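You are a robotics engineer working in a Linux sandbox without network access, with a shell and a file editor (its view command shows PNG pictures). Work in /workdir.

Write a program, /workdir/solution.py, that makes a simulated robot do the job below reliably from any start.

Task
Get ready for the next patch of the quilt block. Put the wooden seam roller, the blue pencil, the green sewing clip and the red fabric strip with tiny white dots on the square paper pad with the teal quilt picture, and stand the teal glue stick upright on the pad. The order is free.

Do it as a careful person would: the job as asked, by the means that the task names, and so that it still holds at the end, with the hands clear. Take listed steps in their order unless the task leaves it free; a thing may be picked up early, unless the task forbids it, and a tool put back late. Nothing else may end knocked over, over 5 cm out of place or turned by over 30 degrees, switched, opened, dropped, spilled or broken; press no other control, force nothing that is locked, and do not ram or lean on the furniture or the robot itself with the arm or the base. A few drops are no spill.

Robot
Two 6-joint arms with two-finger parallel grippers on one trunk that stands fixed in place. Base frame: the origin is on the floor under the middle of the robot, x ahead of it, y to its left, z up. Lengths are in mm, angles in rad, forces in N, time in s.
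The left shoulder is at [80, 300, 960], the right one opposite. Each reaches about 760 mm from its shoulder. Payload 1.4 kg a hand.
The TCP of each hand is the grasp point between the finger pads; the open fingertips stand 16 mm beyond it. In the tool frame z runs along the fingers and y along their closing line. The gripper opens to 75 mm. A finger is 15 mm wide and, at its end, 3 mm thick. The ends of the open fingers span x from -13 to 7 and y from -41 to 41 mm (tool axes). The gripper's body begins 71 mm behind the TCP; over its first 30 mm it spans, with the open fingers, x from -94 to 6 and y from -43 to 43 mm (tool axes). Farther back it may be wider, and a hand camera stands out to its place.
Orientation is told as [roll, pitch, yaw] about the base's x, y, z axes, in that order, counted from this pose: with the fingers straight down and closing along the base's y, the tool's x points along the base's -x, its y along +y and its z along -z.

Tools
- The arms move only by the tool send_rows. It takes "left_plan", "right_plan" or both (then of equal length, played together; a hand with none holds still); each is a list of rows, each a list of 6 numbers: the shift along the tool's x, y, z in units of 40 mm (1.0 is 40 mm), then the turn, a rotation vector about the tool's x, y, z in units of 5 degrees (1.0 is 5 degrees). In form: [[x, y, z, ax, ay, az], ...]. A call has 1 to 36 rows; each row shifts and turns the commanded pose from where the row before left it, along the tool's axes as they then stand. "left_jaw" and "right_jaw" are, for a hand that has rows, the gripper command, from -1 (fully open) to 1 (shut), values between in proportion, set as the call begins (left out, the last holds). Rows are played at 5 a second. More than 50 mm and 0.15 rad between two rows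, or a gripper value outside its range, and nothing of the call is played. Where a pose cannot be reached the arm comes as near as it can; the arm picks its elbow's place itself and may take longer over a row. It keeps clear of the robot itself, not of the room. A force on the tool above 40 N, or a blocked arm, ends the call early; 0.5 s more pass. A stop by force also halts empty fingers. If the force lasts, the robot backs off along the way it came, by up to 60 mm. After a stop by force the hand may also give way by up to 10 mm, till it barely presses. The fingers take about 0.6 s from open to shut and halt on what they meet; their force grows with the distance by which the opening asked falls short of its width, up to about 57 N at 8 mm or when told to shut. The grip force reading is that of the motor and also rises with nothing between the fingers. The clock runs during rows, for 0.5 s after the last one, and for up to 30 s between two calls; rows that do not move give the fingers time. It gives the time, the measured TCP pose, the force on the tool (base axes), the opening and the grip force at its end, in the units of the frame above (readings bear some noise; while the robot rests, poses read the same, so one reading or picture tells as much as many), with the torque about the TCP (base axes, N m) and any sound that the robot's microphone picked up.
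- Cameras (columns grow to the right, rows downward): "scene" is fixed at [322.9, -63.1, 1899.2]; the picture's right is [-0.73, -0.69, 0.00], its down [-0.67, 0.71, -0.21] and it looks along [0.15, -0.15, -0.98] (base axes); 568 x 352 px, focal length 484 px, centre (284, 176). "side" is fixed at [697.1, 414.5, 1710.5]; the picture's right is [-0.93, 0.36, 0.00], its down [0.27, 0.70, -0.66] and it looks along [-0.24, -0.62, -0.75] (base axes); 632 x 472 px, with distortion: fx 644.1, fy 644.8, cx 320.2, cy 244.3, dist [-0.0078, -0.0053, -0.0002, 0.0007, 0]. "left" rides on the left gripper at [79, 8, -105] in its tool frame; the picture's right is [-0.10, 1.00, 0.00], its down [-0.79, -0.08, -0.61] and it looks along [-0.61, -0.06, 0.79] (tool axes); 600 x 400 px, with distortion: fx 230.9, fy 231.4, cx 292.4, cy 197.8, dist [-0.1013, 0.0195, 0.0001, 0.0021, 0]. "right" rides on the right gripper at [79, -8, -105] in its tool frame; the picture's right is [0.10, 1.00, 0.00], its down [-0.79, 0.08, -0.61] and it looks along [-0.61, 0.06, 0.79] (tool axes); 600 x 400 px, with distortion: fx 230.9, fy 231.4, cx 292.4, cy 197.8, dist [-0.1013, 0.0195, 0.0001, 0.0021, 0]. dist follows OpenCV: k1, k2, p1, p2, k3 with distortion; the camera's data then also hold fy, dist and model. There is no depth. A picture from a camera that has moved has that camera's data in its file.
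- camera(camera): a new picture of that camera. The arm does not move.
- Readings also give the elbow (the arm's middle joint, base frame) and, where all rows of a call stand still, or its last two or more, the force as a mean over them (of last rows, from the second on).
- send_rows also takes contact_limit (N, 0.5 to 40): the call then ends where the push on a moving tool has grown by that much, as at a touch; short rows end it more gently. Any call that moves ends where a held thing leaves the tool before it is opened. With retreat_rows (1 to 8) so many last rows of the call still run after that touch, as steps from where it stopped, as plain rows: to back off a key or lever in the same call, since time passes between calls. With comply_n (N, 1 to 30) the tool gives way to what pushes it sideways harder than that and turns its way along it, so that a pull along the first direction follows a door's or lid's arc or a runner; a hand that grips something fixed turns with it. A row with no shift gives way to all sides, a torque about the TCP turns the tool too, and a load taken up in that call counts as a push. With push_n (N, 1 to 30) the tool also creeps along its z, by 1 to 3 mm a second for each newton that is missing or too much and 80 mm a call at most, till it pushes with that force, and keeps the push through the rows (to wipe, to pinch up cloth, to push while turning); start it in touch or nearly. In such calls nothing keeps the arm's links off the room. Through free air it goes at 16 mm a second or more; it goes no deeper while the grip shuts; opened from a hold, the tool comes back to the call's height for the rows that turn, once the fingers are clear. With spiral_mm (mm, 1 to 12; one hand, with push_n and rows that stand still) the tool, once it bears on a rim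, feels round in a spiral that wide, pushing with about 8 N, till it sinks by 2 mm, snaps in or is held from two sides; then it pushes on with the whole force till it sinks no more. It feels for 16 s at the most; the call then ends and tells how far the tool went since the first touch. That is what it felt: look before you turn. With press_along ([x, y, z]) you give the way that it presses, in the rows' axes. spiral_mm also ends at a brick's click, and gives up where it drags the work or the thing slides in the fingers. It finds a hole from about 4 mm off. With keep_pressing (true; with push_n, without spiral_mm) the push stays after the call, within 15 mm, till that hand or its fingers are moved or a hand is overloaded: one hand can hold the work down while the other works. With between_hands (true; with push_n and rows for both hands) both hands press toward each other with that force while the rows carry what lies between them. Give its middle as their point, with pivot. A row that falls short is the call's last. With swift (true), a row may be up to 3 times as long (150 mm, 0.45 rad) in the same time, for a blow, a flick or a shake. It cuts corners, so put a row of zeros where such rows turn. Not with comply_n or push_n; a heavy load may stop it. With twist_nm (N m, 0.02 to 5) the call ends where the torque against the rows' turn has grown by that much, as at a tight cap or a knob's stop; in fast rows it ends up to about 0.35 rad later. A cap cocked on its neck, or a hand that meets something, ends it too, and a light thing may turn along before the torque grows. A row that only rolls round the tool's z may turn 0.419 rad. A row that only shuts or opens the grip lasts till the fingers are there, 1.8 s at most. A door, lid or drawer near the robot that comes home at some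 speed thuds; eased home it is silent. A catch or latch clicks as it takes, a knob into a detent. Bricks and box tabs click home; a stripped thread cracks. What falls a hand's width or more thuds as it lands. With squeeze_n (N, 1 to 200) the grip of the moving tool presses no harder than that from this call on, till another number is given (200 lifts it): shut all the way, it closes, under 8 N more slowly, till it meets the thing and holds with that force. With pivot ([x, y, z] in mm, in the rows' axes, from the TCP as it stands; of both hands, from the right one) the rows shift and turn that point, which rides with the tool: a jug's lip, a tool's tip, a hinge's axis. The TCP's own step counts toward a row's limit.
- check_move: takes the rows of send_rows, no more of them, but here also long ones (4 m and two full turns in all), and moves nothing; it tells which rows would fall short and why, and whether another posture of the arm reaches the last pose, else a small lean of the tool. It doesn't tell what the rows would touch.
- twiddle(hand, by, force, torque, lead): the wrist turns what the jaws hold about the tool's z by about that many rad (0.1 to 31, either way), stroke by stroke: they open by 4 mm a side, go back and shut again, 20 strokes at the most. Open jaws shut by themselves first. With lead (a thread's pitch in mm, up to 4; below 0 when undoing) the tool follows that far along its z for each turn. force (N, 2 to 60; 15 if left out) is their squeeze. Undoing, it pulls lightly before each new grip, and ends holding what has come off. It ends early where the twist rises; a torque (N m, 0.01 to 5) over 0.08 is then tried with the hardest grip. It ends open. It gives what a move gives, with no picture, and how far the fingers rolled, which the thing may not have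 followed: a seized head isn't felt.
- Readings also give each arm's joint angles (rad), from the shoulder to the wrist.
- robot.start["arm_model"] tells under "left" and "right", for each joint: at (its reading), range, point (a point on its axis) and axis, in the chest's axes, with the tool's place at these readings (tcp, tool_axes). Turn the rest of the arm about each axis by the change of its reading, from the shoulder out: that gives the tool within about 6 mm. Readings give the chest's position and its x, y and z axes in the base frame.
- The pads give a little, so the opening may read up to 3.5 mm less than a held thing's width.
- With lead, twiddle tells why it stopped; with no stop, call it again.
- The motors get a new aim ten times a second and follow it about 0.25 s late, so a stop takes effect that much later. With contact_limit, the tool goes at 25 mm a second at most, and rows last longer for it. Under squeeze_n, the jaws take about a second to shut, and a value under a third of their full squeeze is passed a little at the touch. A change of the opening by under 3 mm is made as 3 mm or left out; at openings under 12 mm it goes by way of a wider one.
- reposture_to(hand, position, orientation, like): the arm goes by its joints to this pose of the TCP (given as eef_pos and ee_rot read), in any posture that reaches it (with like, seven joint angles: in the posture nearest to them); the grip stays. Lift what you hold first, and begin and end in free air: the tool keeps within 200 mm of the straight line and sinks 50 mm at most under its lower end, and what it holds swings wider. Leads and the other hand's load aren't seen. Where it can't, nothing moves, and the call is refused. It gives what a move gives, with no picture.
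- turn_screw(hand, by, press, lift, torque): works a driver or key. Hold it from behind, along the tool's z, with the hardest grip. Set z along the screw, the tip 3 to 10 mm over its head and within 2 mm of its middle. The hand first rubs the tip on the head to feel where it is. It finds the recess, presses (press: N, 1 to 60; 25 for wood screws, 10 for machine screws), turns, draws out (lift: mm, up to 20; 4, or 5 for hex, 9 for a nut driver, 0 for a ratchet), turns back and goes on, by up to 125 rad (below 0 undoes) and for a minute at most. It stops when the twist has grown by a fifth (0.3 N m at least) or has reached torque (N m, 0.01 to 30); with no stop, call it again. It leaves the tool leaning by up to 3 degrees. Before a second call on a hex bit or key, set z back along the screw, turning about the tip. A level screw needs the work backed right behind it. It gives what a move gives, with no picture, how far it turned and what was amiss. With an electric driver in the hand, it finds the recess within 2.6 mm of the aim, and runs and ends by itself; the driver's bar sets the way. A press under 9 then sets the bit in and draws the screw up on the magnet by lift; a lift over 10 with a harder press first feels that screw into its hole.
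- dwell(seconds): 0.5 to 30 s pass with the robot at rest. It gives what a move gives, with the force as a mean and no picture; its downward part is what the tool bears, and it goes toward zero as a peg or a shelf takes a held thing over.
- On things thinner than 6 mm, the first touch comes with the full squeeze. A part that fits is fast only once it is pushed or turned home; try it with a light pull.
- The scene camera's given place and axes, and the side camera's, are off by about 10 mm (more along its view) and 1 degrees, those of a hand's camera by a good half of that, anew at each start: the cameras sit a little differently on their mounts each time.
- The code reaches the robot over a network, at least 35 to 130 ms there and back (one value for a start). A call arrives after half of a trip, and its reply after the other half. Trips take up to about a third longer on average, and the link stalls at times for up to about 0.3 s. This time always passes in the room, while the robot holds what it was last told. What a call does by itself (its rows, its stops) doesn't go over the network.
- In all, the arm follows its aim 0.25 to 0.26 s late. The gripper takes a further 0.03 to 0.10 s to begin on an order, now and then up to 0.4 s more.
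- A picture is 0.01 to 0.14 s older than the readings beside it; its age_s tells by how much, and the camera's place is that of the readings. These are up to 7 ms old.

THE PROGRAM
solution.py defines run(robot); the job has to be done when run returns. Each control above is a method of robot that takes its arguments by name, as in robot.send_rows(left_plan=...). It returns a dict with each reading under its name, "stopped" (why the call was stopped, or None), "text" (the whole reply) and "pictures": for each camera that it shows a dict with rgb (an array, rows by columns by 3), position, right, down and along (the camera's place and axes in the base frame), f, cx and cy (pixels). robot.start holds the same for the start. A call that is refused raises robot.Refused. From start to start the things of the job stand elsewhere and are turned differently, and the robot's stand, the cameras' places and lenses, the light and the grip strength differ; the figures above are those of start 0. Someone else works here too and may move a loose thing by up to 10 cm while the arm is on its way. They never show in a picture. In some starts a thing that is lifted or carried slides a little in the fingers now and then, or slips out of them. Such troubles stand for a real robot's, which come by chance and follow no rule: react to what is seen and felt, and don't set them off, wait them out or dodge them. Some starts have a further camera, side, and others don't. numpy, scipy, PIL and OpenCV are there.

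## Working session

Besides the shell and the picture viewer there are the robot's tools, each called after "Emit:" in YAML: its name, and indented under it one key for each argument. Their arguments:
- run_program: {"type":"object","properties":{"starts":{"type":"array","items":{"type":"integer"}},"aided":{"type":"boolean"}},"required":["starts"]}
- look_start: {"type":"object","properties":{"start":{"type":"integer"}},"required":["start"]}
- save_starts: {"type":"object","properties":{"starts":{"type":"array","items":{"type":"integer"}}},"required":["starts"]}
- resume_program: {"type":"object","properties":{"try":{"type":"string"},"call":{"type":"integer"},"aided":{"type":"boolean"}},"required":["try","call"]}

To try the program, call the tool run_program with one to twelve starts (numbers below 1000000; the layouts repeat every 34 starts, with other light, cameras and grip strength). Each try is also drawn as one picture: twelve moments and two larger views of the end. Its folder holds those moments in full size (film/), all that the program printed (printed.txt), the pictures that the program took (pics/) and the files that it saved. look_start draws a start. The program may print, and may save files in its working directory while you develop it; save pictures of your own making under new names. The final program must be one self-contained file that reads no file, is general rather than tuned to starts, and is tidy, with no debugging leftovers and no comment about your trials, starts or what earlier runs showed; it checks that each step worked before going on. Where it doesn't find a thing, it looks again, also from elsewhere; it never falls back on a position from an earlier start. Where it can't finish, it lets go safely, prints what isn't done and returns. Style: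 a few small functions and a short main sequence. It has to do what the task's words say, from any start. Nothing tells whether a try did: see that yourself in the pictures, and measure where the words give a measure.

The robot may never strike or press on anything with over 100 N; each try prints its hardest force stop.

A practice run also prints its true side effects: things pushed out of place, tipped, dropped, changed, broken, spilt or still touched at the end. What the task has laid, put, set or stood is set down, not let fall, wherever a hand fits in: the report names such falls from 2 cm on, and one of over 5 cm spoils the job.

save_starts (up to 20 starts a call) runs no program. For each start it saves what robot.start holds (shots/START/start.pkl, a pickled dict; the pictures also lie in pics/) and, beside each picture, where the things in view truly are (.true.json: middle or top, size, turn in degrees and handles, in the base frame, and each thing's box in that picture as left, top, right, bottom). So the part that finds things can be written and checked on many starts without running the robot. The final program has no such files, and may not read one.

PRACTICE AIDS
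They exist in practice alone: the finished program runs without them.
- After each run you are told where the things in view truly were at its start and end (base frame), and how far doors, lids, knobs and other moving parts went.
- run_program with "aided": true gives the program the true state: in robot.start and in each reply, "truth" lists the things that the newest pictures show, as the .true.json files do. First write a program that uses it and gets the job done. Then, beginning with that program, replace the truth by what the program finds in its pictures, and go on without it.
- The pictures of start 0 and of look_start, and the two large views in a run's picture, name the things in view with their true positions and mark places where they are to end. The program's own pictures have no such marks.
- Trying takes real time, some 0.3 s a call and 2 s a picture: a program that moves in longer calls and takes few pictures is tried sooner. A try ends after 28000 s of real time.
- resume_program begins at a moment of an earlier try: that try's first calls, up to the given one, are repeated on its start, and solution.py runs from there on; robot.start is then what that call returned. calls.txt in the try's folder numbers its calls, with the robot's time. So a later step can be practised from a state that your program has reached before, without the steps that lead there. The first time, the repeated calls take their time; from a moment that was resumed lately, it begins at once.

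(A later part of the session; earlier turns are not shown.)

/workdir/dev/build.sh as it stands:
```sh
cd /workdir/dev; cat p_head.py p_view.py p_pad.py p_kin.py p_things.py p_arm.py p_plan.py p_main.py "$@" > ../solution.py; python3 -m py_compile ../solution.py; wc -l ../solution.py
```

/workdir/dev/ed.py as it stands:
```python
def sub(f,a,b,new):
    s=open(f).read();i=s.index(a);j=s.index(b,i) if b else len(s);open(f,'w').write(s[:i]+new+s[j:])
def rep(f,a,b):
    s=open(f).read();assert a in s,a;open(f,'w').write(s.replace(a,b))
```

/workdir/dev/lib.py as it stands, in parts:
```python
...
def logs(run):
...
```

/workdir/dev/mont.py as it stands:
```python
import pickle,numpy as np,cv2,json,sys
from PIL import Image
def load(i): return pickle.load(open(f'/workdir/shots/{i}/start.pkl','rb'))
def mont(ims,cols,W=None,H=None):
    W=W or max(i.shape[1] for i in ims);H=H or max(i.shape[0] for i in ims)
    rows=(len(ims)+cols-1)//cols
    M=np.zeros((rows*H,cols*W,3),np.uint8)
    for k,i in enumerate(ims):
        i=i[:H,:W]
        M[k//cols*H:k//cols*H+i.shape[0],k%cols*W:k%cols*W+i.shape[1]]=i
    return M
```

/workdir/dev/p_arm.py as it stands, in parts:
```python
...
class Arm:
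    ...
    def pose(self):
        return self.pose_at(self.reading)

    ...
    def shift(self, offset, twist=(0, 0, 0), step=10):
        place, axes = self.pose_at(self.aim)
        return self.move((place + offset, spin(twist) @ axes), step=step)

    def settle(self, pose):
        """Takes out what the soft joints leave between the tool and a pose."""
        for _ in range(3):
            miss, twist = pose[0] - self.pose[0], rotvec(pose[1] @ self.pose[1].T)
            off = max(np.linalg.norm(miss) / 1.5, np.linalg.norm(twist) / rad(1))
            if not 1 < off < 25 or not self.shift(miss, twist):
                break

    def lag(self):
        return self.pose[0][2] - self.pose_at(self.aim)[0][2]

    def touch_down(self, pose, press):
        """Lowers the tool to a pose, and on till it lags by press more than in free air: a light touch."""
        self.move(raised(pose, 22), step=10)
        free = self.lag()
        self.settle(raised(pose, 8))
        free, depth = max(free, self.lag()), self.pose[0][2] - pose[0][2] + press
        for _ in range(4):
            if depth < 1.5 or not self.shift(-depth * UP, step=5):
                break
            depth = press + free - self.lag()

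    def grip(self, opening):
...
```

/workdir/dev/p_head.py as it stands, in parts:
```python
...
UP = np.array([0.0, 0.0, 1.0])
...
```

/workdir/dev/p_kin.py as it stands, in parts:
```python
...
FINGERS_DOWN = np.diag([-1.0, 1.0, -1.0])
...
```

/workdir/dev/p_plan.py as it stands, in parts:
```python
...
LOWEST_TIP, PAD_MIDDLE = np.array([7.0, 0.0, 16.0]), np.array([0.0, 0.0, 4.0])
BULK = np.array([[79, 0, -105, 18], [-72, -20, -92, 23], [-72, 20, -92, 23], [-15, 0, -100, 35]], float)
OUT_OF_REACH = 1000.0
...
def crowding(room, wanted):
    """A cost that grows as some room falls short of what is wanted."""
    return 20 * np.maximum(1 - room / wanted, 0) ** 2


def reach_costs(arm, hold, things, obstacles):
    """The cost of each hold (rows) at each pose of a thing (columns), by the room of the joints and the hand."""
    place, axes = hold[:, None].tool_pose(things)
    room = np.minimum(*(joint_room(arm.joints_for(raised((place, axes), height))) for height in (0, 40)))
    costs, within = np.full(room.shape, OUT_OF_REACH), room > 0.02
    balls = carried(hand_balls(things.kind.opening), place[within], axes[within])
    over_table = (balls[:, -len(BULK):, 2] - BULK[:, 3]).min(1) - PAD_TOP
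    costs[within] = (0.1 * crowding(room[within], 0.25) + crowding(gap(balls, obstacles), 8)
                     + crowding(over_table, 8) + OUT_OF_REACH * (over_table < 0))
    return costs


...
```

```bash
cd /workdir/runs; for d in 010_*; do echo == $d; grep -E 'PAD|STOP' $d/dbg.txt | cut -c1-200;  sed -n '/PLAN glue/,$p' $d/dbg.txt | cut -c1-200; done
```

```text
== 010_start12
 212.1 PAD MOVED [ 4.5 -3.1] 0.1435616962575526
 307.7 PLAN glue stick right tilt 45 lean 0 skew 0 [595. -78.] -> [ 405.8 -111.9] 95 m37
 318.3   find#24 hand stick: [592. -78.]    0 up c0.92 m-101 err [-0.6 -0.2] -0
 320.9   find#25 hand stick: [593. -78.]    0 up c0.92 m-102 err [-0.6  0.8] -0
 327.0   pick w 22.7 59.7 [-0.9  0.  -1.1]
 340.3   carried True w 22.7 over [-2.4 -0.9 55.3]
 340.3   carried TRUE [ 404.7 -114. ] 4 {'tilt': 0, 'foot_top_z': [966.0, 1046.0]} INHAND [-1.2 -1.1 -6. ]
 346.6   touch err [ 1.4 -0.6 -3.7] lag [ 0.1 -1.5  4.1] level -0.8 w 22.7
 354.6   find#27 hand stick: [ 405.9 -102.9]   95 up c0.51 m46 err [-1.8 10.3] -0 <<<<
== 010_start13
 299.5 PLAN glue stick left tilt 45 lean 0 skew -40 [588. 119.] -> [341.5 145.5] -80 m43
 309.6   find#22 hand stick: [585. 117.]    0 up c0.91 m-130 err [3. 0.] 0
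 312.0   find#23 hand stick: [583. 119.]    0 up c0.92 m-128 err [ 1.  -1.9] 0
 320.1   pick w 23.0 57.8 [1.2 0.  1.3]
 328.2   carried True w 23.0 over [ 2.7 -0.2 51.8]
 328.2   carried TRUE [343.7 142.9] -128 {'tilt': 1, 'foot_top_z': [960.0, 1041.0]} INHAND [ 2.3 -0.9 -7.4]
 334.5   touch err [ 0.5 -0.  -2. ] lag [1.4 0.3 3.2] level 0.5 w 23.0
 342.2   find#25 hand stick: [341.3 146.5]  -80 up c0.91 m43 err [-1.1 -2.8] 0
 348.8   find#26 scene strip: NONE true (array([368. , 107.1]), np.float64(425.0), 914.0, None) <<<<
 348.8   find#27 scene strip: NONE true (array([368. , 107.1]), np.float64(425.0), 914.0, None) <<<<
 354.5   find#28 hand strip: NONE true (array([368. , 107.1]), np.float64(425.0), 914.0, None) <<<<
 358.8   find#29 hand strip: NONE true (array([368. , 107.1]), np.float64(425.0), 914.0, None) <<<<
 366.2   find#30 hand strip: [375.4 107. ] -117 c0.69 m19 err [ 3.  -6.7] -2
== 010_start14
 302.2 PLAN glue stick left tilt 45 lean 0 skew -10 [650. 254.] -> [474.4 242.5] -23 m50
 310.1   find#23 hand stick: [651. 253.]    0 up c0.93 m-63 err [ 2.1 -0.1] 0
 312.6   find#24 hand stick: [652. 253.]    0 up c0.92 m-64 err [2.1 0.9] 0
 320.7   pick w 22.7 55.1 [-1.4  0.  -1.5]
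 326.7   carried True w 22.7 over [-1.2  1.8 26.2]
 326.7   carried TRUE [473.1 244.2] -103 {'tilt': 1, 'foot_top_z': [935.0, 1015.0]} INHAND [-0.  -0.3 -7.8]
 330.9   touch err [0.4 0.1 2.1] lag [-1.8  1.9  3.2] level 0.3 w 22.7
 338.7   find#26 hand stick: [473.1 242. ]  -23 up c0.88 m49 err [ 0.9 -2.9] 0
 343.2   find#-1 scene stick: NONE true (array([476.1, 242.2]), np.float64(-104.0), 947.0, 0) <<<<
 343.2   find#-1 scene stick: NONE true (array([476.1, 242.2]), np.float64(-104.0), 947.0, 0) <<<<
 347.9   find#29 hand stick: [473.1 242. ]  -23 up c0.88 m49 err [ 0.9 -2.9] 0
== 010_start15
 279.1 PAD MOVED [-4.3  2. ] -0.4774971211073258
 333.1 PLAN glue stick right tilt 45 lean 0 skew 10 [619. -76.] -> [ 519.  -107.2] 72 m23
 343.8   find#25 hand stick: [618. -76.]    0 up c0.92 m-78 err [ 1.1 -0. ] -0
 346.5   find#26 hand stick: [617. -76.]    0 up c0.92 m-77 err [ 1.1 -1. ] -0
 354.9   pick w 22.6 57.9 [ 2.1 -0.   1.8]
 364.4   carried True w 22.6 over [-0.3 -2.  51.9]
 364.4   carried TRUE [ 519.  -107.8] -28 {'tilt': 1, 'foot_top_z': [962.0, 1042.0]} INHAND [ 1.5  0.2 -6.6]
 373.2   touch err [ 0.3  0.5 -2.6] lag [ 0.1 -1.  -3.6] level -1.0 w 22.6
 381.7   find#28 hand stick: [ 518.7 -108.2]   72 up c0.87 m23 err [-1.  -3.1] -0
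 388.3   find#-1 scene stick: NONE true (array([ 521. , -105.8]), np.float64(333.0), 947.0, 0) <<<<
 388.3   find#-1 scene stick: NONE true (array([ 521. , -105.8]), np.float64(333.0), 947.0, 0) <<<<
 394.7   find#31 hand stick: [ 519.  -107.2]   72 up c0.88 m24 err [-1.1 -2.2] -0
== 010_start17
 143.6 PAD MOVED [  3.8 -11.8] 1.19610590303425
 224.0 PAD MOVED [ 0.3 -2.3] 0.06390320261648207
 273.0 PLAN glue stick right tilt 50 lean 0 skew 10 [ 674. -123.] -> [522.8 -71. ] 85 m19
 283.1   find#21 hand stick: [ 677. -120.]    0 up c0.92 m-124 err [-1.8  4.2] 0
 286.1   find#22 hand stick: [ 676. -120.]    0 up c0.93 m-123 err [-1.8  3.2] 0
 293.5   pick w 22.7 55.8 [-0.5  0.   1. ]
 304.4   carried True w 22.7 over [ 1.6 -1.2 55.6]
 304.4   carried TRUE [524.1 -78.5] -15 {'tilt': 0, 'foot_top_z': [965.0, 1046.0]} INHAND [-6.4 -0.2 -7.3]
 310.8   touch err [ 1.1  0.2 -2.5] lag [ 0.6 -0.5 -3.3] level -0.5 w 22.7
 318.6   find#24 hand stick: [525.5 -75.2]   85 up c0.90 m17 err [0.8 2.6] -0
 325.8   find#-1 scene stick: NONE true (array([524.1, -77.5]), np.float64(346.0), 947.0, 0) <<<<
 325.8   find#-1 scene stick: NONE true (array([524.1, -77.5]), np.float64(346.0), 947.0, 0) <<<<
 332.8   find#27 hand stick: [524.4 -76.1]   85 up c0.89 m18 err [-0.   1.4] -0
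== 010_start18
 143.8 PAD MOVED [-5.3 -7.5] -0.7148915109644379
 302.2 PLAN glue stick right tilt 50 lean 0 skew 10 [ 665. -112.] -> [452.5  -0. ] 72 m25
 312.4   find#23 hand stick: [ 664. -112.]    0 up c0.92 m-92 err [ 0.9 -0.2] 0
 315.1   find#24 hand stick: [ 664. -112.]    0 up c0.92 m-92 err [ 0.9 -0.2] 0
 323.4   pick w 22.7 54.8 [-1.7 -0.  -0.8]
 332.3   carried True w 22.7 over [ 2.6 -1.9 23.2]
 332.3   carried TRUE [454.9  -6.6] -30 {'tilt': 1, 'foot_top_z': [931.0, 1011.0]} INHAND [-4.5 -1.3 -8.8]
 336.6   touch err [-0.   0.2 -0. ] lag [ 0.6 -2.6 -0.8] level -0.4 w 22.7
 344.7   find#26 hand stick: [452.2  -4.1]   72 up c0.88 m28 err [-0.3 -0.7] -0
== 010_start3
 346.3 PLAN glue stick left tilt 40 lean 0 skew -20 [611. 120.] -> [463.6 176.9] -76 m24
 356.4   find#27 hand stick: [610. 120.]    0 up c0.90 m-119 err [-0.3 -1.2] -0
 359.1   find#28 hand stick: [610. 120.]    0 up c0.91 m-119 err [-0.3 -1.2] -0
 367.4   pick w 22.6 58.1 [-2.6  0.  -2.7]
 376.5   carried True w 22.6 over [ 1.5 -0.6 48.7]
 376.5   carried TRUE [464.5 175.4] -146 {'tilt': 1, 'foot_top_z': [957.0, 1037.0]} INHAND [ 0.6 -0.8 -8.3]
 381.9   touch err [ 0.6  0.7 -1.2] lag [ 0.7  0.7 -2.4] level 0.1 w 22.6
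 389.6   find#30 hand stick: [463.8 180. ]  -76 up c0.87 m26 err [-2.  -4.2] 0
 396.5   find#31 scene strip: NONE true (array([411.5, 175.7]), np.float64(301.0), 915.0, None) <<<<
 396.5   find#-1 scene stick: NONE true (array([464.5, 175.4]), np.float64(214.0), 947.0, 0) <<<<
 396.5   find#32 scene strip: NONE true (array([411.5, 175.7]), np.float64(301.0), 915.0, None) <<<<
 401.9   find#33 hand strip: [420.3 170.5]  121 c0.54 m12 err [9.1 4.8] -0 <<<<
 401.9   find#-1 scene stick: NONE true (array([464.5, 175.4]), np.float64(214.0), 947.0, 0) <<<<
 403.4   find#34 hand stick: [463.6 176.9]  -76 up c0.86 m24 err [-0.  -1.7] 0
== 010_start4
 162.3 PAD MOVED [-8.5  5.6] -0.1698930155010651
 277.8 PAD MOVED [-3.6  1. ] -0.13251857878219764
 327.4 PAD MOVED [-2.9 -2.1] -0.12063334971483217
 327.4 PLAN glue stick left tilt 40 lean 0 skew -20 [630. 113.] -> [410.7 155.5] -14 m48
 337.2   find#22 hand stick: [628. 111.]    0 up c0.91 m-149 err [-0.5  0.3] 0
 339.8   find#23 hand stick: [628. 111.]    0 up c0.92 m-149 err [-0.5  0.3] 0
 347.9   pick w 22.5 56.2 [-1.3 -0.  -1.6]
 354.8   carried True w 22.5 over [ 0.5  0.3 27.9]
 354.8   carried TRUE [410.3 155.6] -85 {'tilt': 0, 'foot_top_z': [936.0, 1016.0]} INHAND [-0.7 -0.4 -8.5]
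 361.2   touch err [ 2.1 -0.5 -1.8] lag [ 0.4 -1.   4.6] level -0.0 w 22.5
 369.1   find#25 hand stick: [411.9 156.3]  -14 up c0.87 m46 err [-1.8 -1.3] 0
 373.9   find#-1 scene clip: NONE true (array([425.1, 185.7]), np.float64(-14.0), 911.0, 0) <<<<
 373.9   find#-1 scene stick: NONE true (array([413.3, 154.6]), np.float64(-84.0), 947.0, 0) <<<<
 373.9   find#-1 scene clip: NONE true (array([425.1, 185.7]), np.float64(-14.0), 911.0, 0) <<<<
 379.0   find#28 hand clip: [425.3 186.2]  -10 c0.87 m21 err [0.1 0.5] 3
 379.0   find#-1 scene stick: NONE true (array([413.3, 154.6]), np.float64(-84.0), 947.0, 0) <<<<
 380.6   find#29 hand stick: [410.9 156.5]  -14 up c0.85 m47 err [-2.2 -2.2] 0
```

```bash
cd /workdir/runs; cat 010_*/dbg.txt 014_*/dbg.txt | grep 'touch err' | sed 's/.*touch err//' | tr -d '[]' | awk '{print $3, $7, $11}' | sort -k2 -n | awk '{printf "%s/%s/w%s  ", $1,$2,$3} NR%8==0{print ""}'; echo; ls 014_start16 014_start16/film; tail -40 014_start16/calls.txt | cut -c1-200
```

```text
-2.1/-3.6/w26.9  -2.6/-3.6/w22.6  -2.5/-3.3/w22.7  -0.9/-2.7/w11.2  -1.2/-2.4/w22.6  -2.1/-2.2/w27.0  -0.8/-1.9/w26.6  -0.1/-1.1/w26.8  
6.2/-1.1/w49.6  2.8/-0.9/w1.5  -0./-0.8/w22.7  -1.4/-0.7/w26.8  1.6/-0.5/w31.7  4.7/-0.5/w49.8  0.5/-0.4/w11.3  -1.3/-0.2/w11.0  
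0.3/-0.1/w5.2  0.7/-0.1/w26.9  4.1/0./w32.4  1.2/0.6/w28.3  4./0.9/w1.6  -0.1/1./w27.9  0.5/1.1/w25.8  -2.5/1.3/w11.4  
6.3/1.3/w28.1  2.9/1.4/w26.6  1.7/1.5/w2.0  2.1/1.5/w10.9  3.9/1.5/w49.7  4.4/1.5/w28.1  4.5/1.6/w50.0  2.8/1.7/w49.9  
1.2/1.9/w26.8  3./1.9/w31.5  3.3/1.9/w32.2  1.5/2.2/w27.7  4.5/2.2/w32.3  0.6/2.5/w49.5  4.9/2.5/w65.0  -0.6/2.6/w11.0  
2.4/2.8/w49.9  2.9/2.9/w1.8  -2./3.2/w23.0  2.1/3.2/w22.7  1.4/3.3/w1.6  -0.5/3.4/w28.1  1.2/3.7/w1.6  1.3/3.7/w49.7  
1.9/3.7/w26.7  2.1/3.8/w1.7  2.5/3.8/w1.6  1.3/3.9/w5.8  3.9/3.9/w32.2  1.3/4./w32.0  -3.7/4.1/w22.7  1.4/4.1/w1.5  
-1.8/4.6/w22.5  0.7/4.6/w26.9  1.4/4.6/w5.2  3.7/4.6/w6.0  3./4.9/w5.3  3.2/5.1/w6.0  1.1/5.2/w50.0  0.6/5.3/w1.4  
2.6/5.3/w49.9  -0.4/5.5/w50.0  1.3/5.6/w50.0  1./5.7/w50.0  7.6/5.8/w50.0  -3.4/5.9/w5.9  5./5.9/w49.9  -1.1/6./w1.6  
1.3/6./w49.9  0.2/6.1/w32.1  1.7/6.1/w50.0  1./6.3/w65.0  -0.1/6.4/w31.7  0.5/6.4/w50.4  1.3/6.5/w28.4  -0.1/6.6/w1.4  
1.6/6.6/w50.0  2.4/6.7/w5.9  -0.3/6.9/w22.8  0./6.9/w32.0  0.2/6.9/w28.1  0.5/6.9/w27.6  -2.3/7.5/w11.3  -0.2/7.6/w28.1  
2.3/7.6/w11.2  1.5/7.9/w32.1  0.2/8./w11.2  1.7/8./w32.0  0.4/8.1/w6.1  2.4/8.1/w11.2  1.8/8.2/w10.9  -3.6/8.3/w5.8  
2.9/8.4/w6.0  2.2/8.5/w32.0  6./8.7/w28.1  0.4/8.9/w32.1  6.9/9.1/w28.1  2.4/9.7/w65.0  1.3/9.9/w6.1  4.9/10.2/w50.0  
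-0.1/10.3/w32.1  -3.3/10.3/w26.8  4.7/11./w50.0  6.4/11./w22.7  1.8/11.2/w31.9  1.3/11.6/w50.0  2.6/11.8/w49.9  1.3/12.2/w11.2  
2./14.5/w65.0  3.5/16.3/w32.0  9.1/19.1/w22.8  21.4/60.8/w22.7  
014_start16:
calls.txt
dbg.txt
film
film.png
log.pkl
pics
printed.txt
solution.py

014_start16/film:
00_0s.png
01_25s.png
02_47s.png
03_86s.png
04_116s.png
05_144s.png
06_181s.png
07_224s.png
08_272s.png
09_363s.png
10_406s.png
11_437s.png
157 345.4 s send_rows
158 347.6 s send_rows
159 347.7 s camera
160 349.7 s send_rows
161 352.1 s send_rows
162 355.3 s send_rows
163 355.4 s camera
164 363.1 s send_rows
165 363.2 s camera
166 368.4 s send_rows
167 373.2 s send_rows
168 373.3 s camera
169 374.6 s send_rows
170 376.6 s send_rows
171 376.7 s camera
172 378.4 s send_rows
173 379.6 s send_rows
174 380.6 s send_rows
175 381.6 s send_rows
176 383.6 s send_rows
177 385.6 s send_rows
178 388.8 s send_rows
179 394.6 s send_rows
180 400.4 s send_rows
181 406.2 s send_rows
182 406.3 s camera
183 406.4 s camera
184 407.9 s send_rows
185 409.3 s send_rows
186 410.7 s send_rows
187 412.1 s send_rows
188 414.5 s send_rows
189 416.5 s send_rows
190 421.1 s send_rows
191 426.1 s send_rows
192 426.2 s camera
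193 431.4 s send_rows
194 436.2 s send_rows
195 436.2 s camera
196 436.6 s camera
```

View /workdir/runs/014_start16/film/10_406s.png

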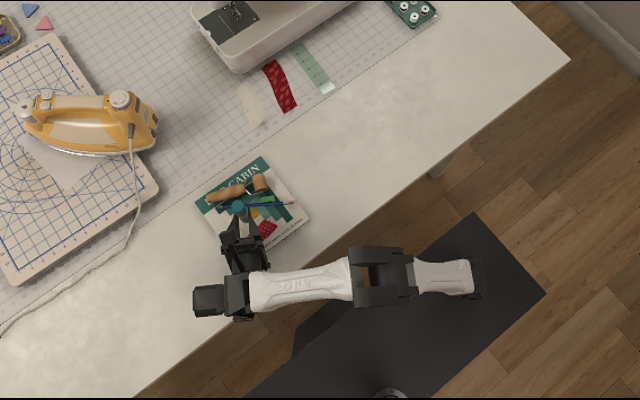

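```bash
cd /workdir/dev; export OMP_NUM_THREADS=1 OPENBLAS_NUM_THREADS=1; cat > t32.py <<'E'
from lib import *
for r,dz in (('014_start16',32.3-21.4),('014_start19',21.8-6.4),('014_start0',45.3-9.1),('014_start7',0)):
    L=[l for l in logs(r) if l['tag']=='carried'][-1]
    p,R=L['pose'];print(r,'tilt',Rotation.from_matrix(R@FINGERS_DOWN).as_euler('ZYX',degrees=True),'tcp',p-[0,0,dz],'cam',L['view'].place-[0,0,dz], 'true',L['true'][2].get('foot_top_z'), 'foot at stop', L['true'][2].get('foot_top_z')[0]-dz)
    print({k:v['centre'] for k,v in L['truth'].items() if k in('pencil','seam roller','sewing clip','dotted fabric strip','glue stick')})
E
python3 t32.py; sed -n '/PLAN glue/,$p' ../runs/014_start7/dbg.txt | cut -c1-200
```

```text
014_start16 tilt [150.59  63.7    1.66] tcp [447.46  15.44 975.05] cam [ 399.12   56.59 1099.18] true [937.0, 1017.0] foot at stop 926.1
{'dotted fabric strip': [413.0, 9.0, 910.0], 'seam roller': [527.0, -11.0, 918.0], 'pencil': [474.0, -31.0, 911.0], 'sewing clip': [467.0, -59.0, 911.0], 'glue stick': [455.0, 2.0, 977.0]}
014_start19 tilt [-124.01   58.92   -1.1 ] tcp [483.73 190.04 964.42] cam [ 465.21  138.27 1089.57] true [932.0, 1015.0] foot at stop 916.6
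{'dotted fabric strip': [379.0, 189.0, 910.0], 'seam roller': [414.0, 285.0, 918.0], 'pencil': [445.0, 217.0, 911.0], 'sewing clip': [426.0, 246.0, 911.0], 'glue stick': [465.0, 185.0, 974.0]}
014_start0 tilt [136.32  49.03   0.94] tcp [ 524.61 -182.41  965.01] cam [ 511.9  -167.63 1097.6 ] true [953.0, 1033.0] foot at stop 916.8
{'dotted fabric strip': [525.0, -93.0, 909.0], 'seam roller': [450.0, -111.0, 918.0], 'pencil': [596.0, -122.0, 911.0], 'sewing clip': [544.0, -189.0, 911.0], 'glue stick': [516.0, -181.0, 993.0]}
014_start7 tilt [93.53 59.    2.09] tcp [ 499.55  185.36 1004.37] cam [ 494.47  238.23 1133.7 ] true [952.0, 1034.0] foot at stop 952.0
{'dotted fabric strip': [436.0, 95.0, 914.0], 'seam roller': [516.0, 100.0, 918.0], 'pencil': [382.0, 135.0, 911.0], 'sewing clip': [431.0, 176.0, 911.0], 'glue stick': [494.0, 163.0, 993.0]}
 342.5 PLAN glue stick left tilt 40 lean 0 skew -20 [619. 136.] -> [482.4 188.6] 17 m23
 352.1   find#25 hand stick: [619. 135.]    0 up c0.90 m-71 err [0.4 2.2] 0
 354.8   find#26 hand stick: [619. 135.]    0 up c0.91 m-71 err [0.4 2.2] 0
 362.0   pick w 22.6 49.9 [-0.9 -0.  -0.9]
 379.2 DROPPED at 0.45 [557.2 159.1 991.3]
 379.2   dropped TRUE [595.7 272.4] 67 {'tilt': 92, 'foot_top_z': [896.0, 933.0]} INHAND [  22.5  114.5 -113.2]
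 386.4   find#28 hand stick: [591.1 280.7]  160 c0.89 m-95 err [5.8 7.4] -87 <<<<
 392.8   find#-1 scene stick: [587.1 276. ]  154 c0.76 m-93 err [-0.1  9.3] 87 <<<<
 392.8 PLAN glue stick left tilt 30 lean 0 skew 0 [587.1 276. ] -> [498.  175.9] -88 m33
 399.5   find#30 hand stick: [588.  273.3]  153 c0.91 m-92 err [-2.2  7.4] 86
 403.1   find#31 hand stick: [588.  273.3]  153 c0.91 m-92 err [-2.2  7.4] 86
 407.6   touch err [-0.3  0.4  4.9] lag [1.  1.4 2.5] level 0.2 w 65.0
 409.7   pick w 22.9 50.4 [ 2.7 -0.   3.9]
 428.2   carried True w 22.8 over [ 2.  -0.1 46.1]
 428.2   carried TRUE [500.8 178.3] 153 {'tilt': 4, 'foot_top_z': [952.0, 1034.0]} INHAND [ 2.5 -1.1 -9.7]
 434.3   touch err [-0.5 -0.5 -0.3] lag [ 1.5 -1.2  6.9] level -0.0 w 22.8
 444.8   find#33 hand stick: [498.9 177.9]  -88 up c0.89 m30 err [-0.3  0.3] -0
```

```bash
cd /workdir/dev; export OMP_NUM_THREADS=1 OPENBLAS_NUM_THREADS=1; cat > t32.py <<'E'
from lib import *
ims=[]
for r in ('014_start16','014_start19','014_start0'):
    L=[l for l in logs(r) if l['tag']=='carried'][-1]
    ims.append(L['view'].rgb.astype(np.uint8))
    print(r)
    for k,v in L['truth'].items():
        if k in('pencil','seam roller','sewing clip','dotted fabric strip','glue stick','foundation paper pad'):print('  ',k,v['centre'],v.get('yaw'),v.get('size'))
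cv2.imwrite('z.png',np.hstack(ims)[...,::-1])
E
python3 t32.py
```

```text
014_start16
   dotted fabric strip [413.0, 9.0, 910.0] None None
   foundation paper pad [469.0, -18.0, 903.0] -90.0 [184.0, 190.0, 7.0]
   seam roller [527.0, -11.0, 918.0] -111.0 [124.0, 48.0, 23.0]
   pencil [474.0, -31.0, 911.0] 56.0 [172.0, 8.0, 8.0]
   sewing clip [467.0, -59.0, 911.0] 59.0 [34.0, 12.0, 8.0]
   glue stick [455.0, 2.0, 977.0] 25.0 [25.0, 25.0, 80.0]
014_start19
   dotted fabric strip [379.0, 189.0, 910.0] None None
   foundation paper pad [426.0, 229.0, 903.0] -170.0 [184.0, 190.0, 7.0]
   seam roller [414.0, 285.0, 918.0] -168.0 [124.0, 48.0, 23.0]
   pencil [445.0, 217.0, 911.0] -121.0 [172.0, 8.0, 8.0]
   sewing clip [426.0, 246.0, 911.0] 40.0 [34.0, 12.0, 8.0]
   glue stick [465.0, 185.0, 974.0] -178.0 [25.0, 25.0, 80.0]
014_start0
   dotted fabric strip [525.0, -93.0, 909.0] None None
   foundation paper pad [520.0, -120.0, 903.0] -90.0 [184.0, 190.0, 7.0]
   seam roller [450.0, -111.0, 918.0] -88.0 [124.0, 48.0, 23.0]
   pencil [596.0, -122.0, 911.0] -96.0 [172.0, 8.0, 8.0]
   sewing clip [544.0, -189.0, 911.0] -105.0 [34.0, 12.0, 8.0]
   glue stick [516.0, -181.0, 993.0] 4.0 [25.0, 25.0, 80.0]
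```

View /workdir/dev/z.png

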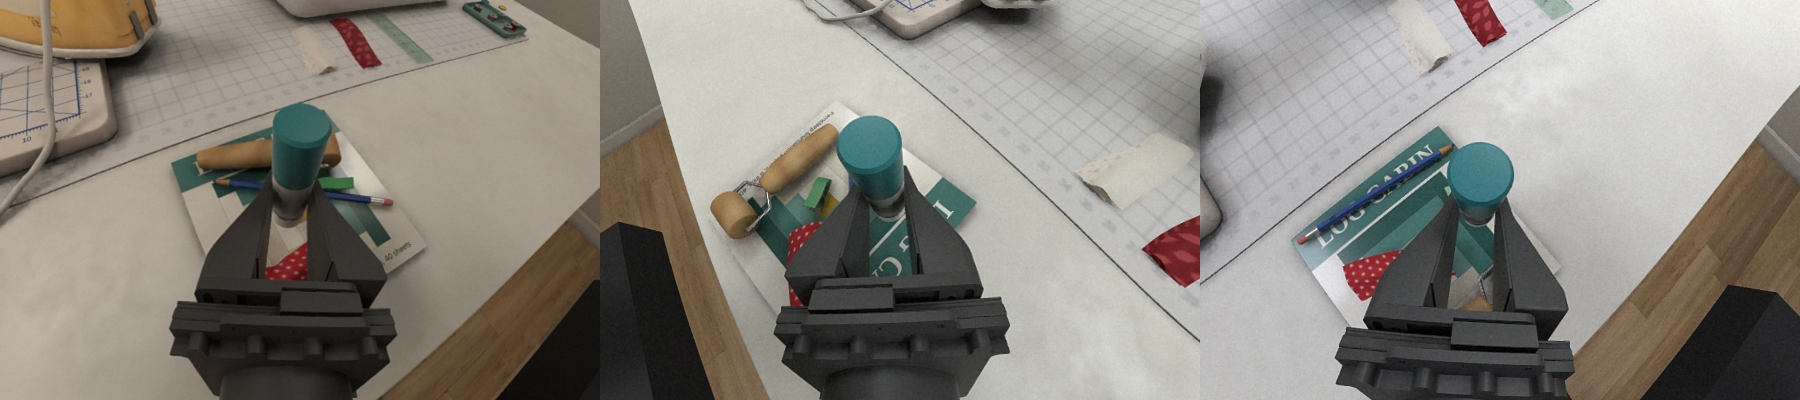

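```bash
cd /workdir/runs; grep -h 'carried False' */dbg.txt | wc -l; grep -h 'carried True' */dbg.txt | wc -l;  grep  'carried False' */dbg.txt | cut -c1-150; cd /workdir/dev; python3 - <<'E'
from ed import *
rep('p_plan.py','''BULK = np.array([[79, 0, -105, 18], [-72, -20, -92, 23], [-72, 20, -92, 23], [-15, 0, -100, 35]], float)''',
'''BULK = np.array([[79, 0, -105, 20], [-77, -24, -88, 24], [-77, 24, -88, 24], [-15, 0, -100, 35]], float)''')
rep('p_plan.py','''crowding(over_table, 8) + OUT_OF_REACH * (over_table < 0))''','''crowding(over_table, 14) + OUT_OF_REACH * (over_table < 4))''')
rep('p_arm.py','''            if not 1 < off < 25 or not self.shift(miss, twist):''','''            if not 1 < off < 25 or self.lag() > 10 or not self.shift(miss, twist):''')
rep('p_arm.py','''        free, depth = max(free, self.lag()), self.pose[0][2] - pose[0][2] + press
        for _ in range(4):
            if depth < 1.5 or not self.shift(-depth * UP, step=5):
                break
            depth = press + free - self.lag()
''','''        most = min(max(free, self.lag()), 6) + press
        depth = self.pose[0][2] - pose[0][2] + press
        for _ in range(4):
            if depth < 1.5 or self.lag() > most or not self.shift(-depth * UP, step=5):
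                break
            depth = most - self.lag()
''')
rep('p_arm.py','''    def lag(self):
''','''    def lag(self):
        """How far the tool stays above where it is told to be."""
''')
E
grep -h 'touch err' ../runs/01[04]_*/dbg.txt | wc -l; sed -n '/def settle/,/def grip/p' p_arm.py
```

```text
7
171
007_start12/dbg.txt: 235.1   carried False w 0.0 over [  82.3 -128.5   32.6]
009_start10/dbg.txt: 299.1   carried False w 0.0 over [130.8 177.   22.9]
009_start11/dbg.txt: 116.8   carried False w 0.4 over [  86.9 -115.6   31.5]
009_start3/dbg.txt: 295.9   carried False w 0.0 over [ 126.5 -183.1   24.6]
013_start0/dbg.txt: 268.0   carried False w 0.0 over [-37.  228.1  34.2]
014_start0/dbg.txt: 297.1   carried False w 0.0 over [ 14.6 174.9  32.8]
014_start19/dbg.txt: 329.3   carried False w 0.0 over [-18.  179.8  24.9]
116
    def settle(self, pose):
        """Takes out what the soft joints leave between the tool and a pose."""
        for _ in range(3):
            miss, twist = pose[0] - self.pose[0], rotvec(pose[1] @ self.pose[1].T)
            off = max(np.linalg.norm(miss) / 1.5, np.linalg.norm(twist) / rad(1))
            if not 1 < off < 25 or self.lag() > 10 or not self.shift(miss, twist):
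                break

    def lag(self):
        """How far the tool stays above where it is told to be."""
        return self.pose[0][2] - self.pose_at(self.aim)[0][2]

    def touch_down(self, pose, press):
        """Lowers the tool to a pose, and on till it lags by press more than in free air: a light touch."""
        self.move(raised(pose, 22), step=10)
        free = self.lag()
        self.settle(raised(pose, 8))
        most = min(max(free, self.lag()), 6) + press
        depth = self.pose[0][2] - pose[0][2] + press
        for _ in range(4):
            if depth < 1.5 or self.lag() > most or not self.shift(-depth * UP, step=5):
                break
            depth = most - self.lag()

    def grip(self, opening):
```

```bash
cd /workdir/runs; for d in 007_start12 009_start10 009_start11 009_start3 013_start0 014_start0 014_start19; do echo == $d; grep -B7 -A7 'carried False' $d/dbg.txt | cut -c1-170; done
```

```text
== 007_start12
 194.0   pick w 0.0 45.1 None
 200.8   find#12 hand strip: [ 524.4 -245.5]  177 c0.86 m-106 err [-1.6 -3.2] -1
 206.2 PLAN fabric strip right tilt 20 lean 0 skew 0 [ 526.8 -242.2] -> [ 440.1 -121.1] -145 m12
 213.5   find#14 hand strip: [ 525.6 -245.2]  177 c0.86 m-106 err [-0.3 -2.9] -1
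 215.5   find#15 hand strip: [ 522.5 -247. ]  177 c0.87 m-107 err [-3.3 -4.8] -1
 226.1   touch err [ 3.  -0.5  0. ] lag [1.6 1.2 2.7] w 25.9
 232.7   pick w 1.4 0.5 [ 3.6  0.  -1.3]
 235.1   carried False w 0.0 over [  82.3 -128.5   32.6]
 235.1   carried TRUE [ 526.1 -233.3] -3 {'top_z': 908.0, 'lies_open': 1.0} tool [ 526.4 -246.8  956.7]
 241.7   find#17 hand strip: [ 524.3 -236.7]  175 c0.88 m-99 err [-1.6 -3.5] -2
 247.0 PLAN fabric strip right tilt 20 lean -0 skew 0 [ 526.8 -231.9] -> [ 439.4 -112.1] -145 m16
 254.6   find#19 hand strip: [ 526.3 -235.9]  176 c0.85 m-97 err [ 0.3 -2.5] -1
 256.5   find#20 hand strip: [ 522.2 -237.6]  175 c0.87 m-100 err [-3.7 -4.5] -2
 263.6   touch err [3.1 0.4 0.2] lag [1.4 2.1 2.9] w 25.9
 265.9   pick w 0.0 45.8 None
== 009_start10
 270.8   find#16 hand pencil: [468.6 235.6]  141 c0.75 m10 err [6.2 0.8] 0
 275.9 PLAN seam roller left tilt 25 lean 0 skew 0 [552.7 442.5] -> [395.7 204.9] -84 m8
 281.5   find#18 hand roller: [550.5 444.8]   24 c0.85 m-218 err [-0.2  2.2] -1
 283.5   find#19 hand roller: [548.8 446.2]   24 c0.86 m-219 err [-1.2  4.2] -1
 290.2   touch err [-0.2 -0.2  2. ] lag [-0.8 -1.6  0.9] w 49.4
 292.3   pick w 26.2 58.7 [ 1.  -0.   1.6]
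 299.1    STOP stopped in row 16 (left hand): the held thing left the tool; the commanded pose is now the measured one ['stopped in row 16 (left hand): the held thing lef
 299.1   carried False w 0.0 over [130.8 177.   22.9]
 299.1   carried TRUE [538.4 403.3] 9 {'tilt': 3, 'foot_top_z': [896.0, 926.0]} INHAND [ 12.1  21.1 -31.1]
 305.7   find#21 hand roller: [537.  406.1]    8 c0.84 m-166 err [-1.  3.] -0
 310.0 PLAN seam roller left tilt 20 lean 0 skew 0 [539.6 402.4] -> [393.5 191.6] -99 m6
 315.7   find#23 hand roller: [537.3 404.1]    8 c0.84 m-163 err [-1.  1.] -1
 317.7   find#24 hand roller: [536.3 404. ]    8 c0.86 m-163 err [-2.  1.] -1
 325.6   touch err [-0.5 -0.2  1.7] lag [-0.8  0.9  0.8] w 50.0
 327.6   pick w 25.7 58.0 [0.  0.  1.7]
== 009_start11
  45.1 cal left ssssss share 0.93 tips 0.2 [-0.1  0.3  0.3 -2.2  0.6 -1.6] [-22.  -16.2   5.   -4.1  -2.9   6.3] [-0.4  0.1  0. ]
  87.3 cal right ssssss share 0.83 tips 0.2 [ 0.9  0.   0.3 -0.1 -1.8  0.6] [-11.9 -16.7   1.5  11.6  -2.9 -15.2] [-0.1 -0.8  0.4]
  93.3 PLAN fabric strip right tilt 20 lean 0 skew 0 [ 529.2 -192.8] -> [440.4 -75.7] 176 m19
 102.4   find#1 hand strip: [ 527.6 -190.4]  172 c0.85 m-91 err [0.7 1.4] -1
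 104.3   find#2 hand strip: [ 527.4 -192.4]  172 c0.85 m-93 err [ 0.6 -0.6] -1
 111.9   touch err [6.3 0.6 1. ] lag [ 5.7  2.9 13.6] w 26.3
 114.1   pick w 0.5 37.0 [ 7.4 -0.  -1.9]
 116.8   carried False w 0.4 over [  86.9 -115.6   31.5]
 116.8   carried TRUE [ 525.8 -186.7] 12 {'top_z': 948.0, 'lies_open': 0.65} INHAND [ -2.9   3.4 -11.3]
 122.9   find#4 hand strip: [ 524.7 -186.2] -164 c0.87 m-98 err [0.9 0.2] -3
 128.8 PLAN fabric strip right tilt 20 lean 0 skew 0 [ 525.2 -188.2] -> [435.5 -79.8] 176 m14
 136.6   find#6 hand strip: [ 524.7 -186.2] -165 c0.85 m-97 err [0.9 0.2] -4
 138.5   find#7 hand strip: [ 523.7 -186.5] -165 c0.85 m-98 err [-0.1  0.2] -4
 145.9   touch err [5.4 1.3 1.1] lag [ 6.4  1.  12.9] w 26.5
 148.1   pick w 1.6 31.9 [ 8.3  0.  -2.4]
== 009_start3
 249.1   pick w 0.0 0.8 None
 256.1   find#15 hand strip: [565.1 -17.9]   -5 c0.72 m-220 err [10.7  0.1] 0 <<<<
 264.2 PLAN fabric strip right tilt 40 lean 0 skew 0 [553.3 -14.8] -> [433.2 160.8] 74 m8
 275.6   find#17 hand strip: [558.2 -18.2]   -5 c0.83 m-216 err [ 3.8 -0.8] 0
 277.6   find#18 hand strip: [558.2 -20.2]   -2 c0.84 m-216 err [ 4.  -2.8] 3
 286.4   touch err [11.6  5.7  0.2] lag [10.2  6.5 13.9] w 26.1
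 293.0   pick w 1.6 0.0 [ 7.1 -0.  -6.8]
 295.9   carried False w 0.0 over [ 126.5 -183.1   24.6]
 295.9   carried TRUE [559.5  -5. ] -11 {'top_z': 917.0, 'lies_open': 0.9} INHAND [  1.8  12.3 -27.6]
 302.3   find#20 hand strip: [568.2  -5.9]  170 c0.75 m-216 err [8.8 0.8] 1
 310.4 PLAN fabric strip left tilt 40 lean -0 skew 0 [558.7  -2.1] -> [423.9 170.5] 119 m9
 322.0   find#22 hand strip: [571.1  -8. ]  168 c0.71 m-219 err [11.9 -0.7] -0 <<<<
 324.0   find#23 hand strip: [565.   -2.5]  173 c0.79 m-210 err [5.  3.5] 5
 333.2   touch err [ 8.1 -4.7  3. ] lag [ 7.6 -5.2 12.7] w 26.1
 335.2   pick w 0.0 45.2 None
== 013_start0
 244.6 PAD MOVED [ 1.5 -4.3] -0.2655212797078591
 244.6 PLAN seam roller right tilt 30 lean 0 skew 0 [485.5  43.8] -> [ 525.4 -182.1] -179 m12
 254.9   find#17 hand roller: [486.9  47.7] -123 c0.87 m-148 err [-4.8 -1.1] -0
 258.7   find#18 hand roller: [486.9  47.7] -124 c0.88 m-147 err [-4.8 -1.1] -1
 263.0   touch err [0.3 0.6 4.2] lag [-0.4 -0.7  2.3] level 0.1 w 49.8
 265.4   pick w 26.7 57.3 [3.5 0.  2.6]
 268.0    STOP stopped in row 9 (right hand): the held thing left the tool; the commanded pose is now the measured one ['stopped in row 9 (right hand): the held thing lef
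 268.0   carried False w 0.0 over [-37.  228.1  34.2]
 268.0   carried TRUE [485.3  38.5] -116 {'tilt': 3, 'foot_top_z': [896.0, 926.0]} INHAND [ -8.2  -1.8 -42.4]
 275.1   find#20 hand roller: [490.5  42.1] -116 c0.87 m-146 err [-5.6  3.1] 0
 282.9 PLAN seam roller right tilt 30 lean 0 skew 0 [485.2  40.3] -> [ 529.9 -182.1] -179 m12
 293.1   find#22 hand roller: [487.   43.9] -116 c0.88 m-148 err [-5.5 -0.9] 0
 297.0   find#23 hand roller: [487.   43.9] -116 c0.88 m-148 err [-5.5 -0.9] 0
 304.2   touch err [1.2 1.1 4.1] lag [ 0.2 -1.4  0.2] level -0.4 w 50.0
 306.1   pick w 26.7 57.0 [ 4.1 -0.   2.1]
== 014_start0
 264.2   find#18 hand pencil: [ 612.9 -124.7]   86 c0.84 m3 err [-0.4  4.5] 1
 272.0 PLAN seam roller right tilt 30 lean 0 skew 0 [485.5  43.8] -> [ 473.5 -128.9] -74 m8
 282.2   find#20 hand roller: [487.7  47.2] -123 c0.87 m-143 err [-4.8 -0.1] -0
 286.0   find#21 hand roller: [487.7  47.2] -123 c0.87 m-143 err [-4.8 -0.1] -0
 292.3   touch err [2.1 1.4 4.7] lag [ 0.6  1.5 -0.5] level -0.2 w 49.8
 294.2   pick w 26.7 56.7 [4.5 0.  2.5]
 297.1    STOP stopped in row 9 (right hand): the held thing left the tool; the commanded pose is now the measured one ['stopped in row 9 (right hand): the held thing lef
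 297.1   carried False w 0.0 over [ 14.6 174.9  32.8]
 297.1   carried TRUE [487.8  27.5] -135 {'tilt': 3, 'foot_top_z': [896.0, 926.0]} INHAND [-15.6 -10.2 -41. ]
 304.1   find#23 hand roller: [494.7  28.9] -135 c0.88 m-116 err [-5.9  3.9] -0
 311.9 PLAN seam roller right tilt 25 lean 0 skew 0 [489.2  28.2] -> [ 477.9 -120. ] -89 m13
 322.4   find#25 hand roller: [492.7  30.4] -134 c0.88 m-118 err [-5.5  1.4] 1
 325.9   find#26 hand roller: [492.7  30.4] -134 c0.89 m-118 err [-5.5  1.4] 1
 330.3   touch err [-0.8 -1.   4.5] lag [-0.7 -1.8  1.6] level -0.2 w 50.0
 332.2   pick w 26.9 57.2 [ 1.8 -0.   4.1]
== 014_start19
 311.3 PAD MOVED [ 4.8 -1.9] 0.0988283581085655
 311.3 PLAN seam roller left tilt 15 lean 0 skew 0 [407. 475.] -> [419.7 294.4] -168 m6
 314.5   find#21 hand roller: [406.2 474.3] -139 c0.88 m-190 err [-0.3 -1.5] -0
 318.4   find#22 hand roller: [404.2 475.2] -139 c0.88 m-191 err [ 0.7 -3.5] -0
 324.9   touch err [0.5 0.7 2.4] lag [ 0.5 -2.6  2.8] level -0.2 w 49.9
 326.9   pick w 26.8 55.9 [ 1.1 -0.   1.9]
 329.3    STOP stopped in row 9 (left hand): the held thing left the tool; the commanded pose is now the measured one ['stopped in row 9 (left hand): the held thing left 
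 329.3   carried False w 0.0 over [-18.  179.8  24.9]
 329.3   carried TRUE [401.1 467.5] -150 {'tilt': 3, 'foot_top_z': [896.0, 926.0]} INHAND [ -4.4  -3.1 -33.2]
 336.6   find#24 hand roller: [401.2 468.2] -150 c0.88 m-174 err [-0.5 -0.6] -0
 339.1 PLAN seam roller left tilt 30 lean 0 skew 0 [402.1 468.7] -> [420.6 290. ] -168 m10
 342.4   find#26 hand roller: [402.5 470.1] -150 c0.86 m-176 err [-2.5 -1.6] -0
 346.3   find#27 hand roller: [399.4 469.5] -149 c0.87 m-177 err [ 0.5 -2.6] 0
 353.1   touch err [0.7 0.7 1.7] lag [1.5 0.3 6.1] level 0.0 w 50.0
 355.2   pick w 26.8 55.5 [ 3.8 -0.  -0.3]
```

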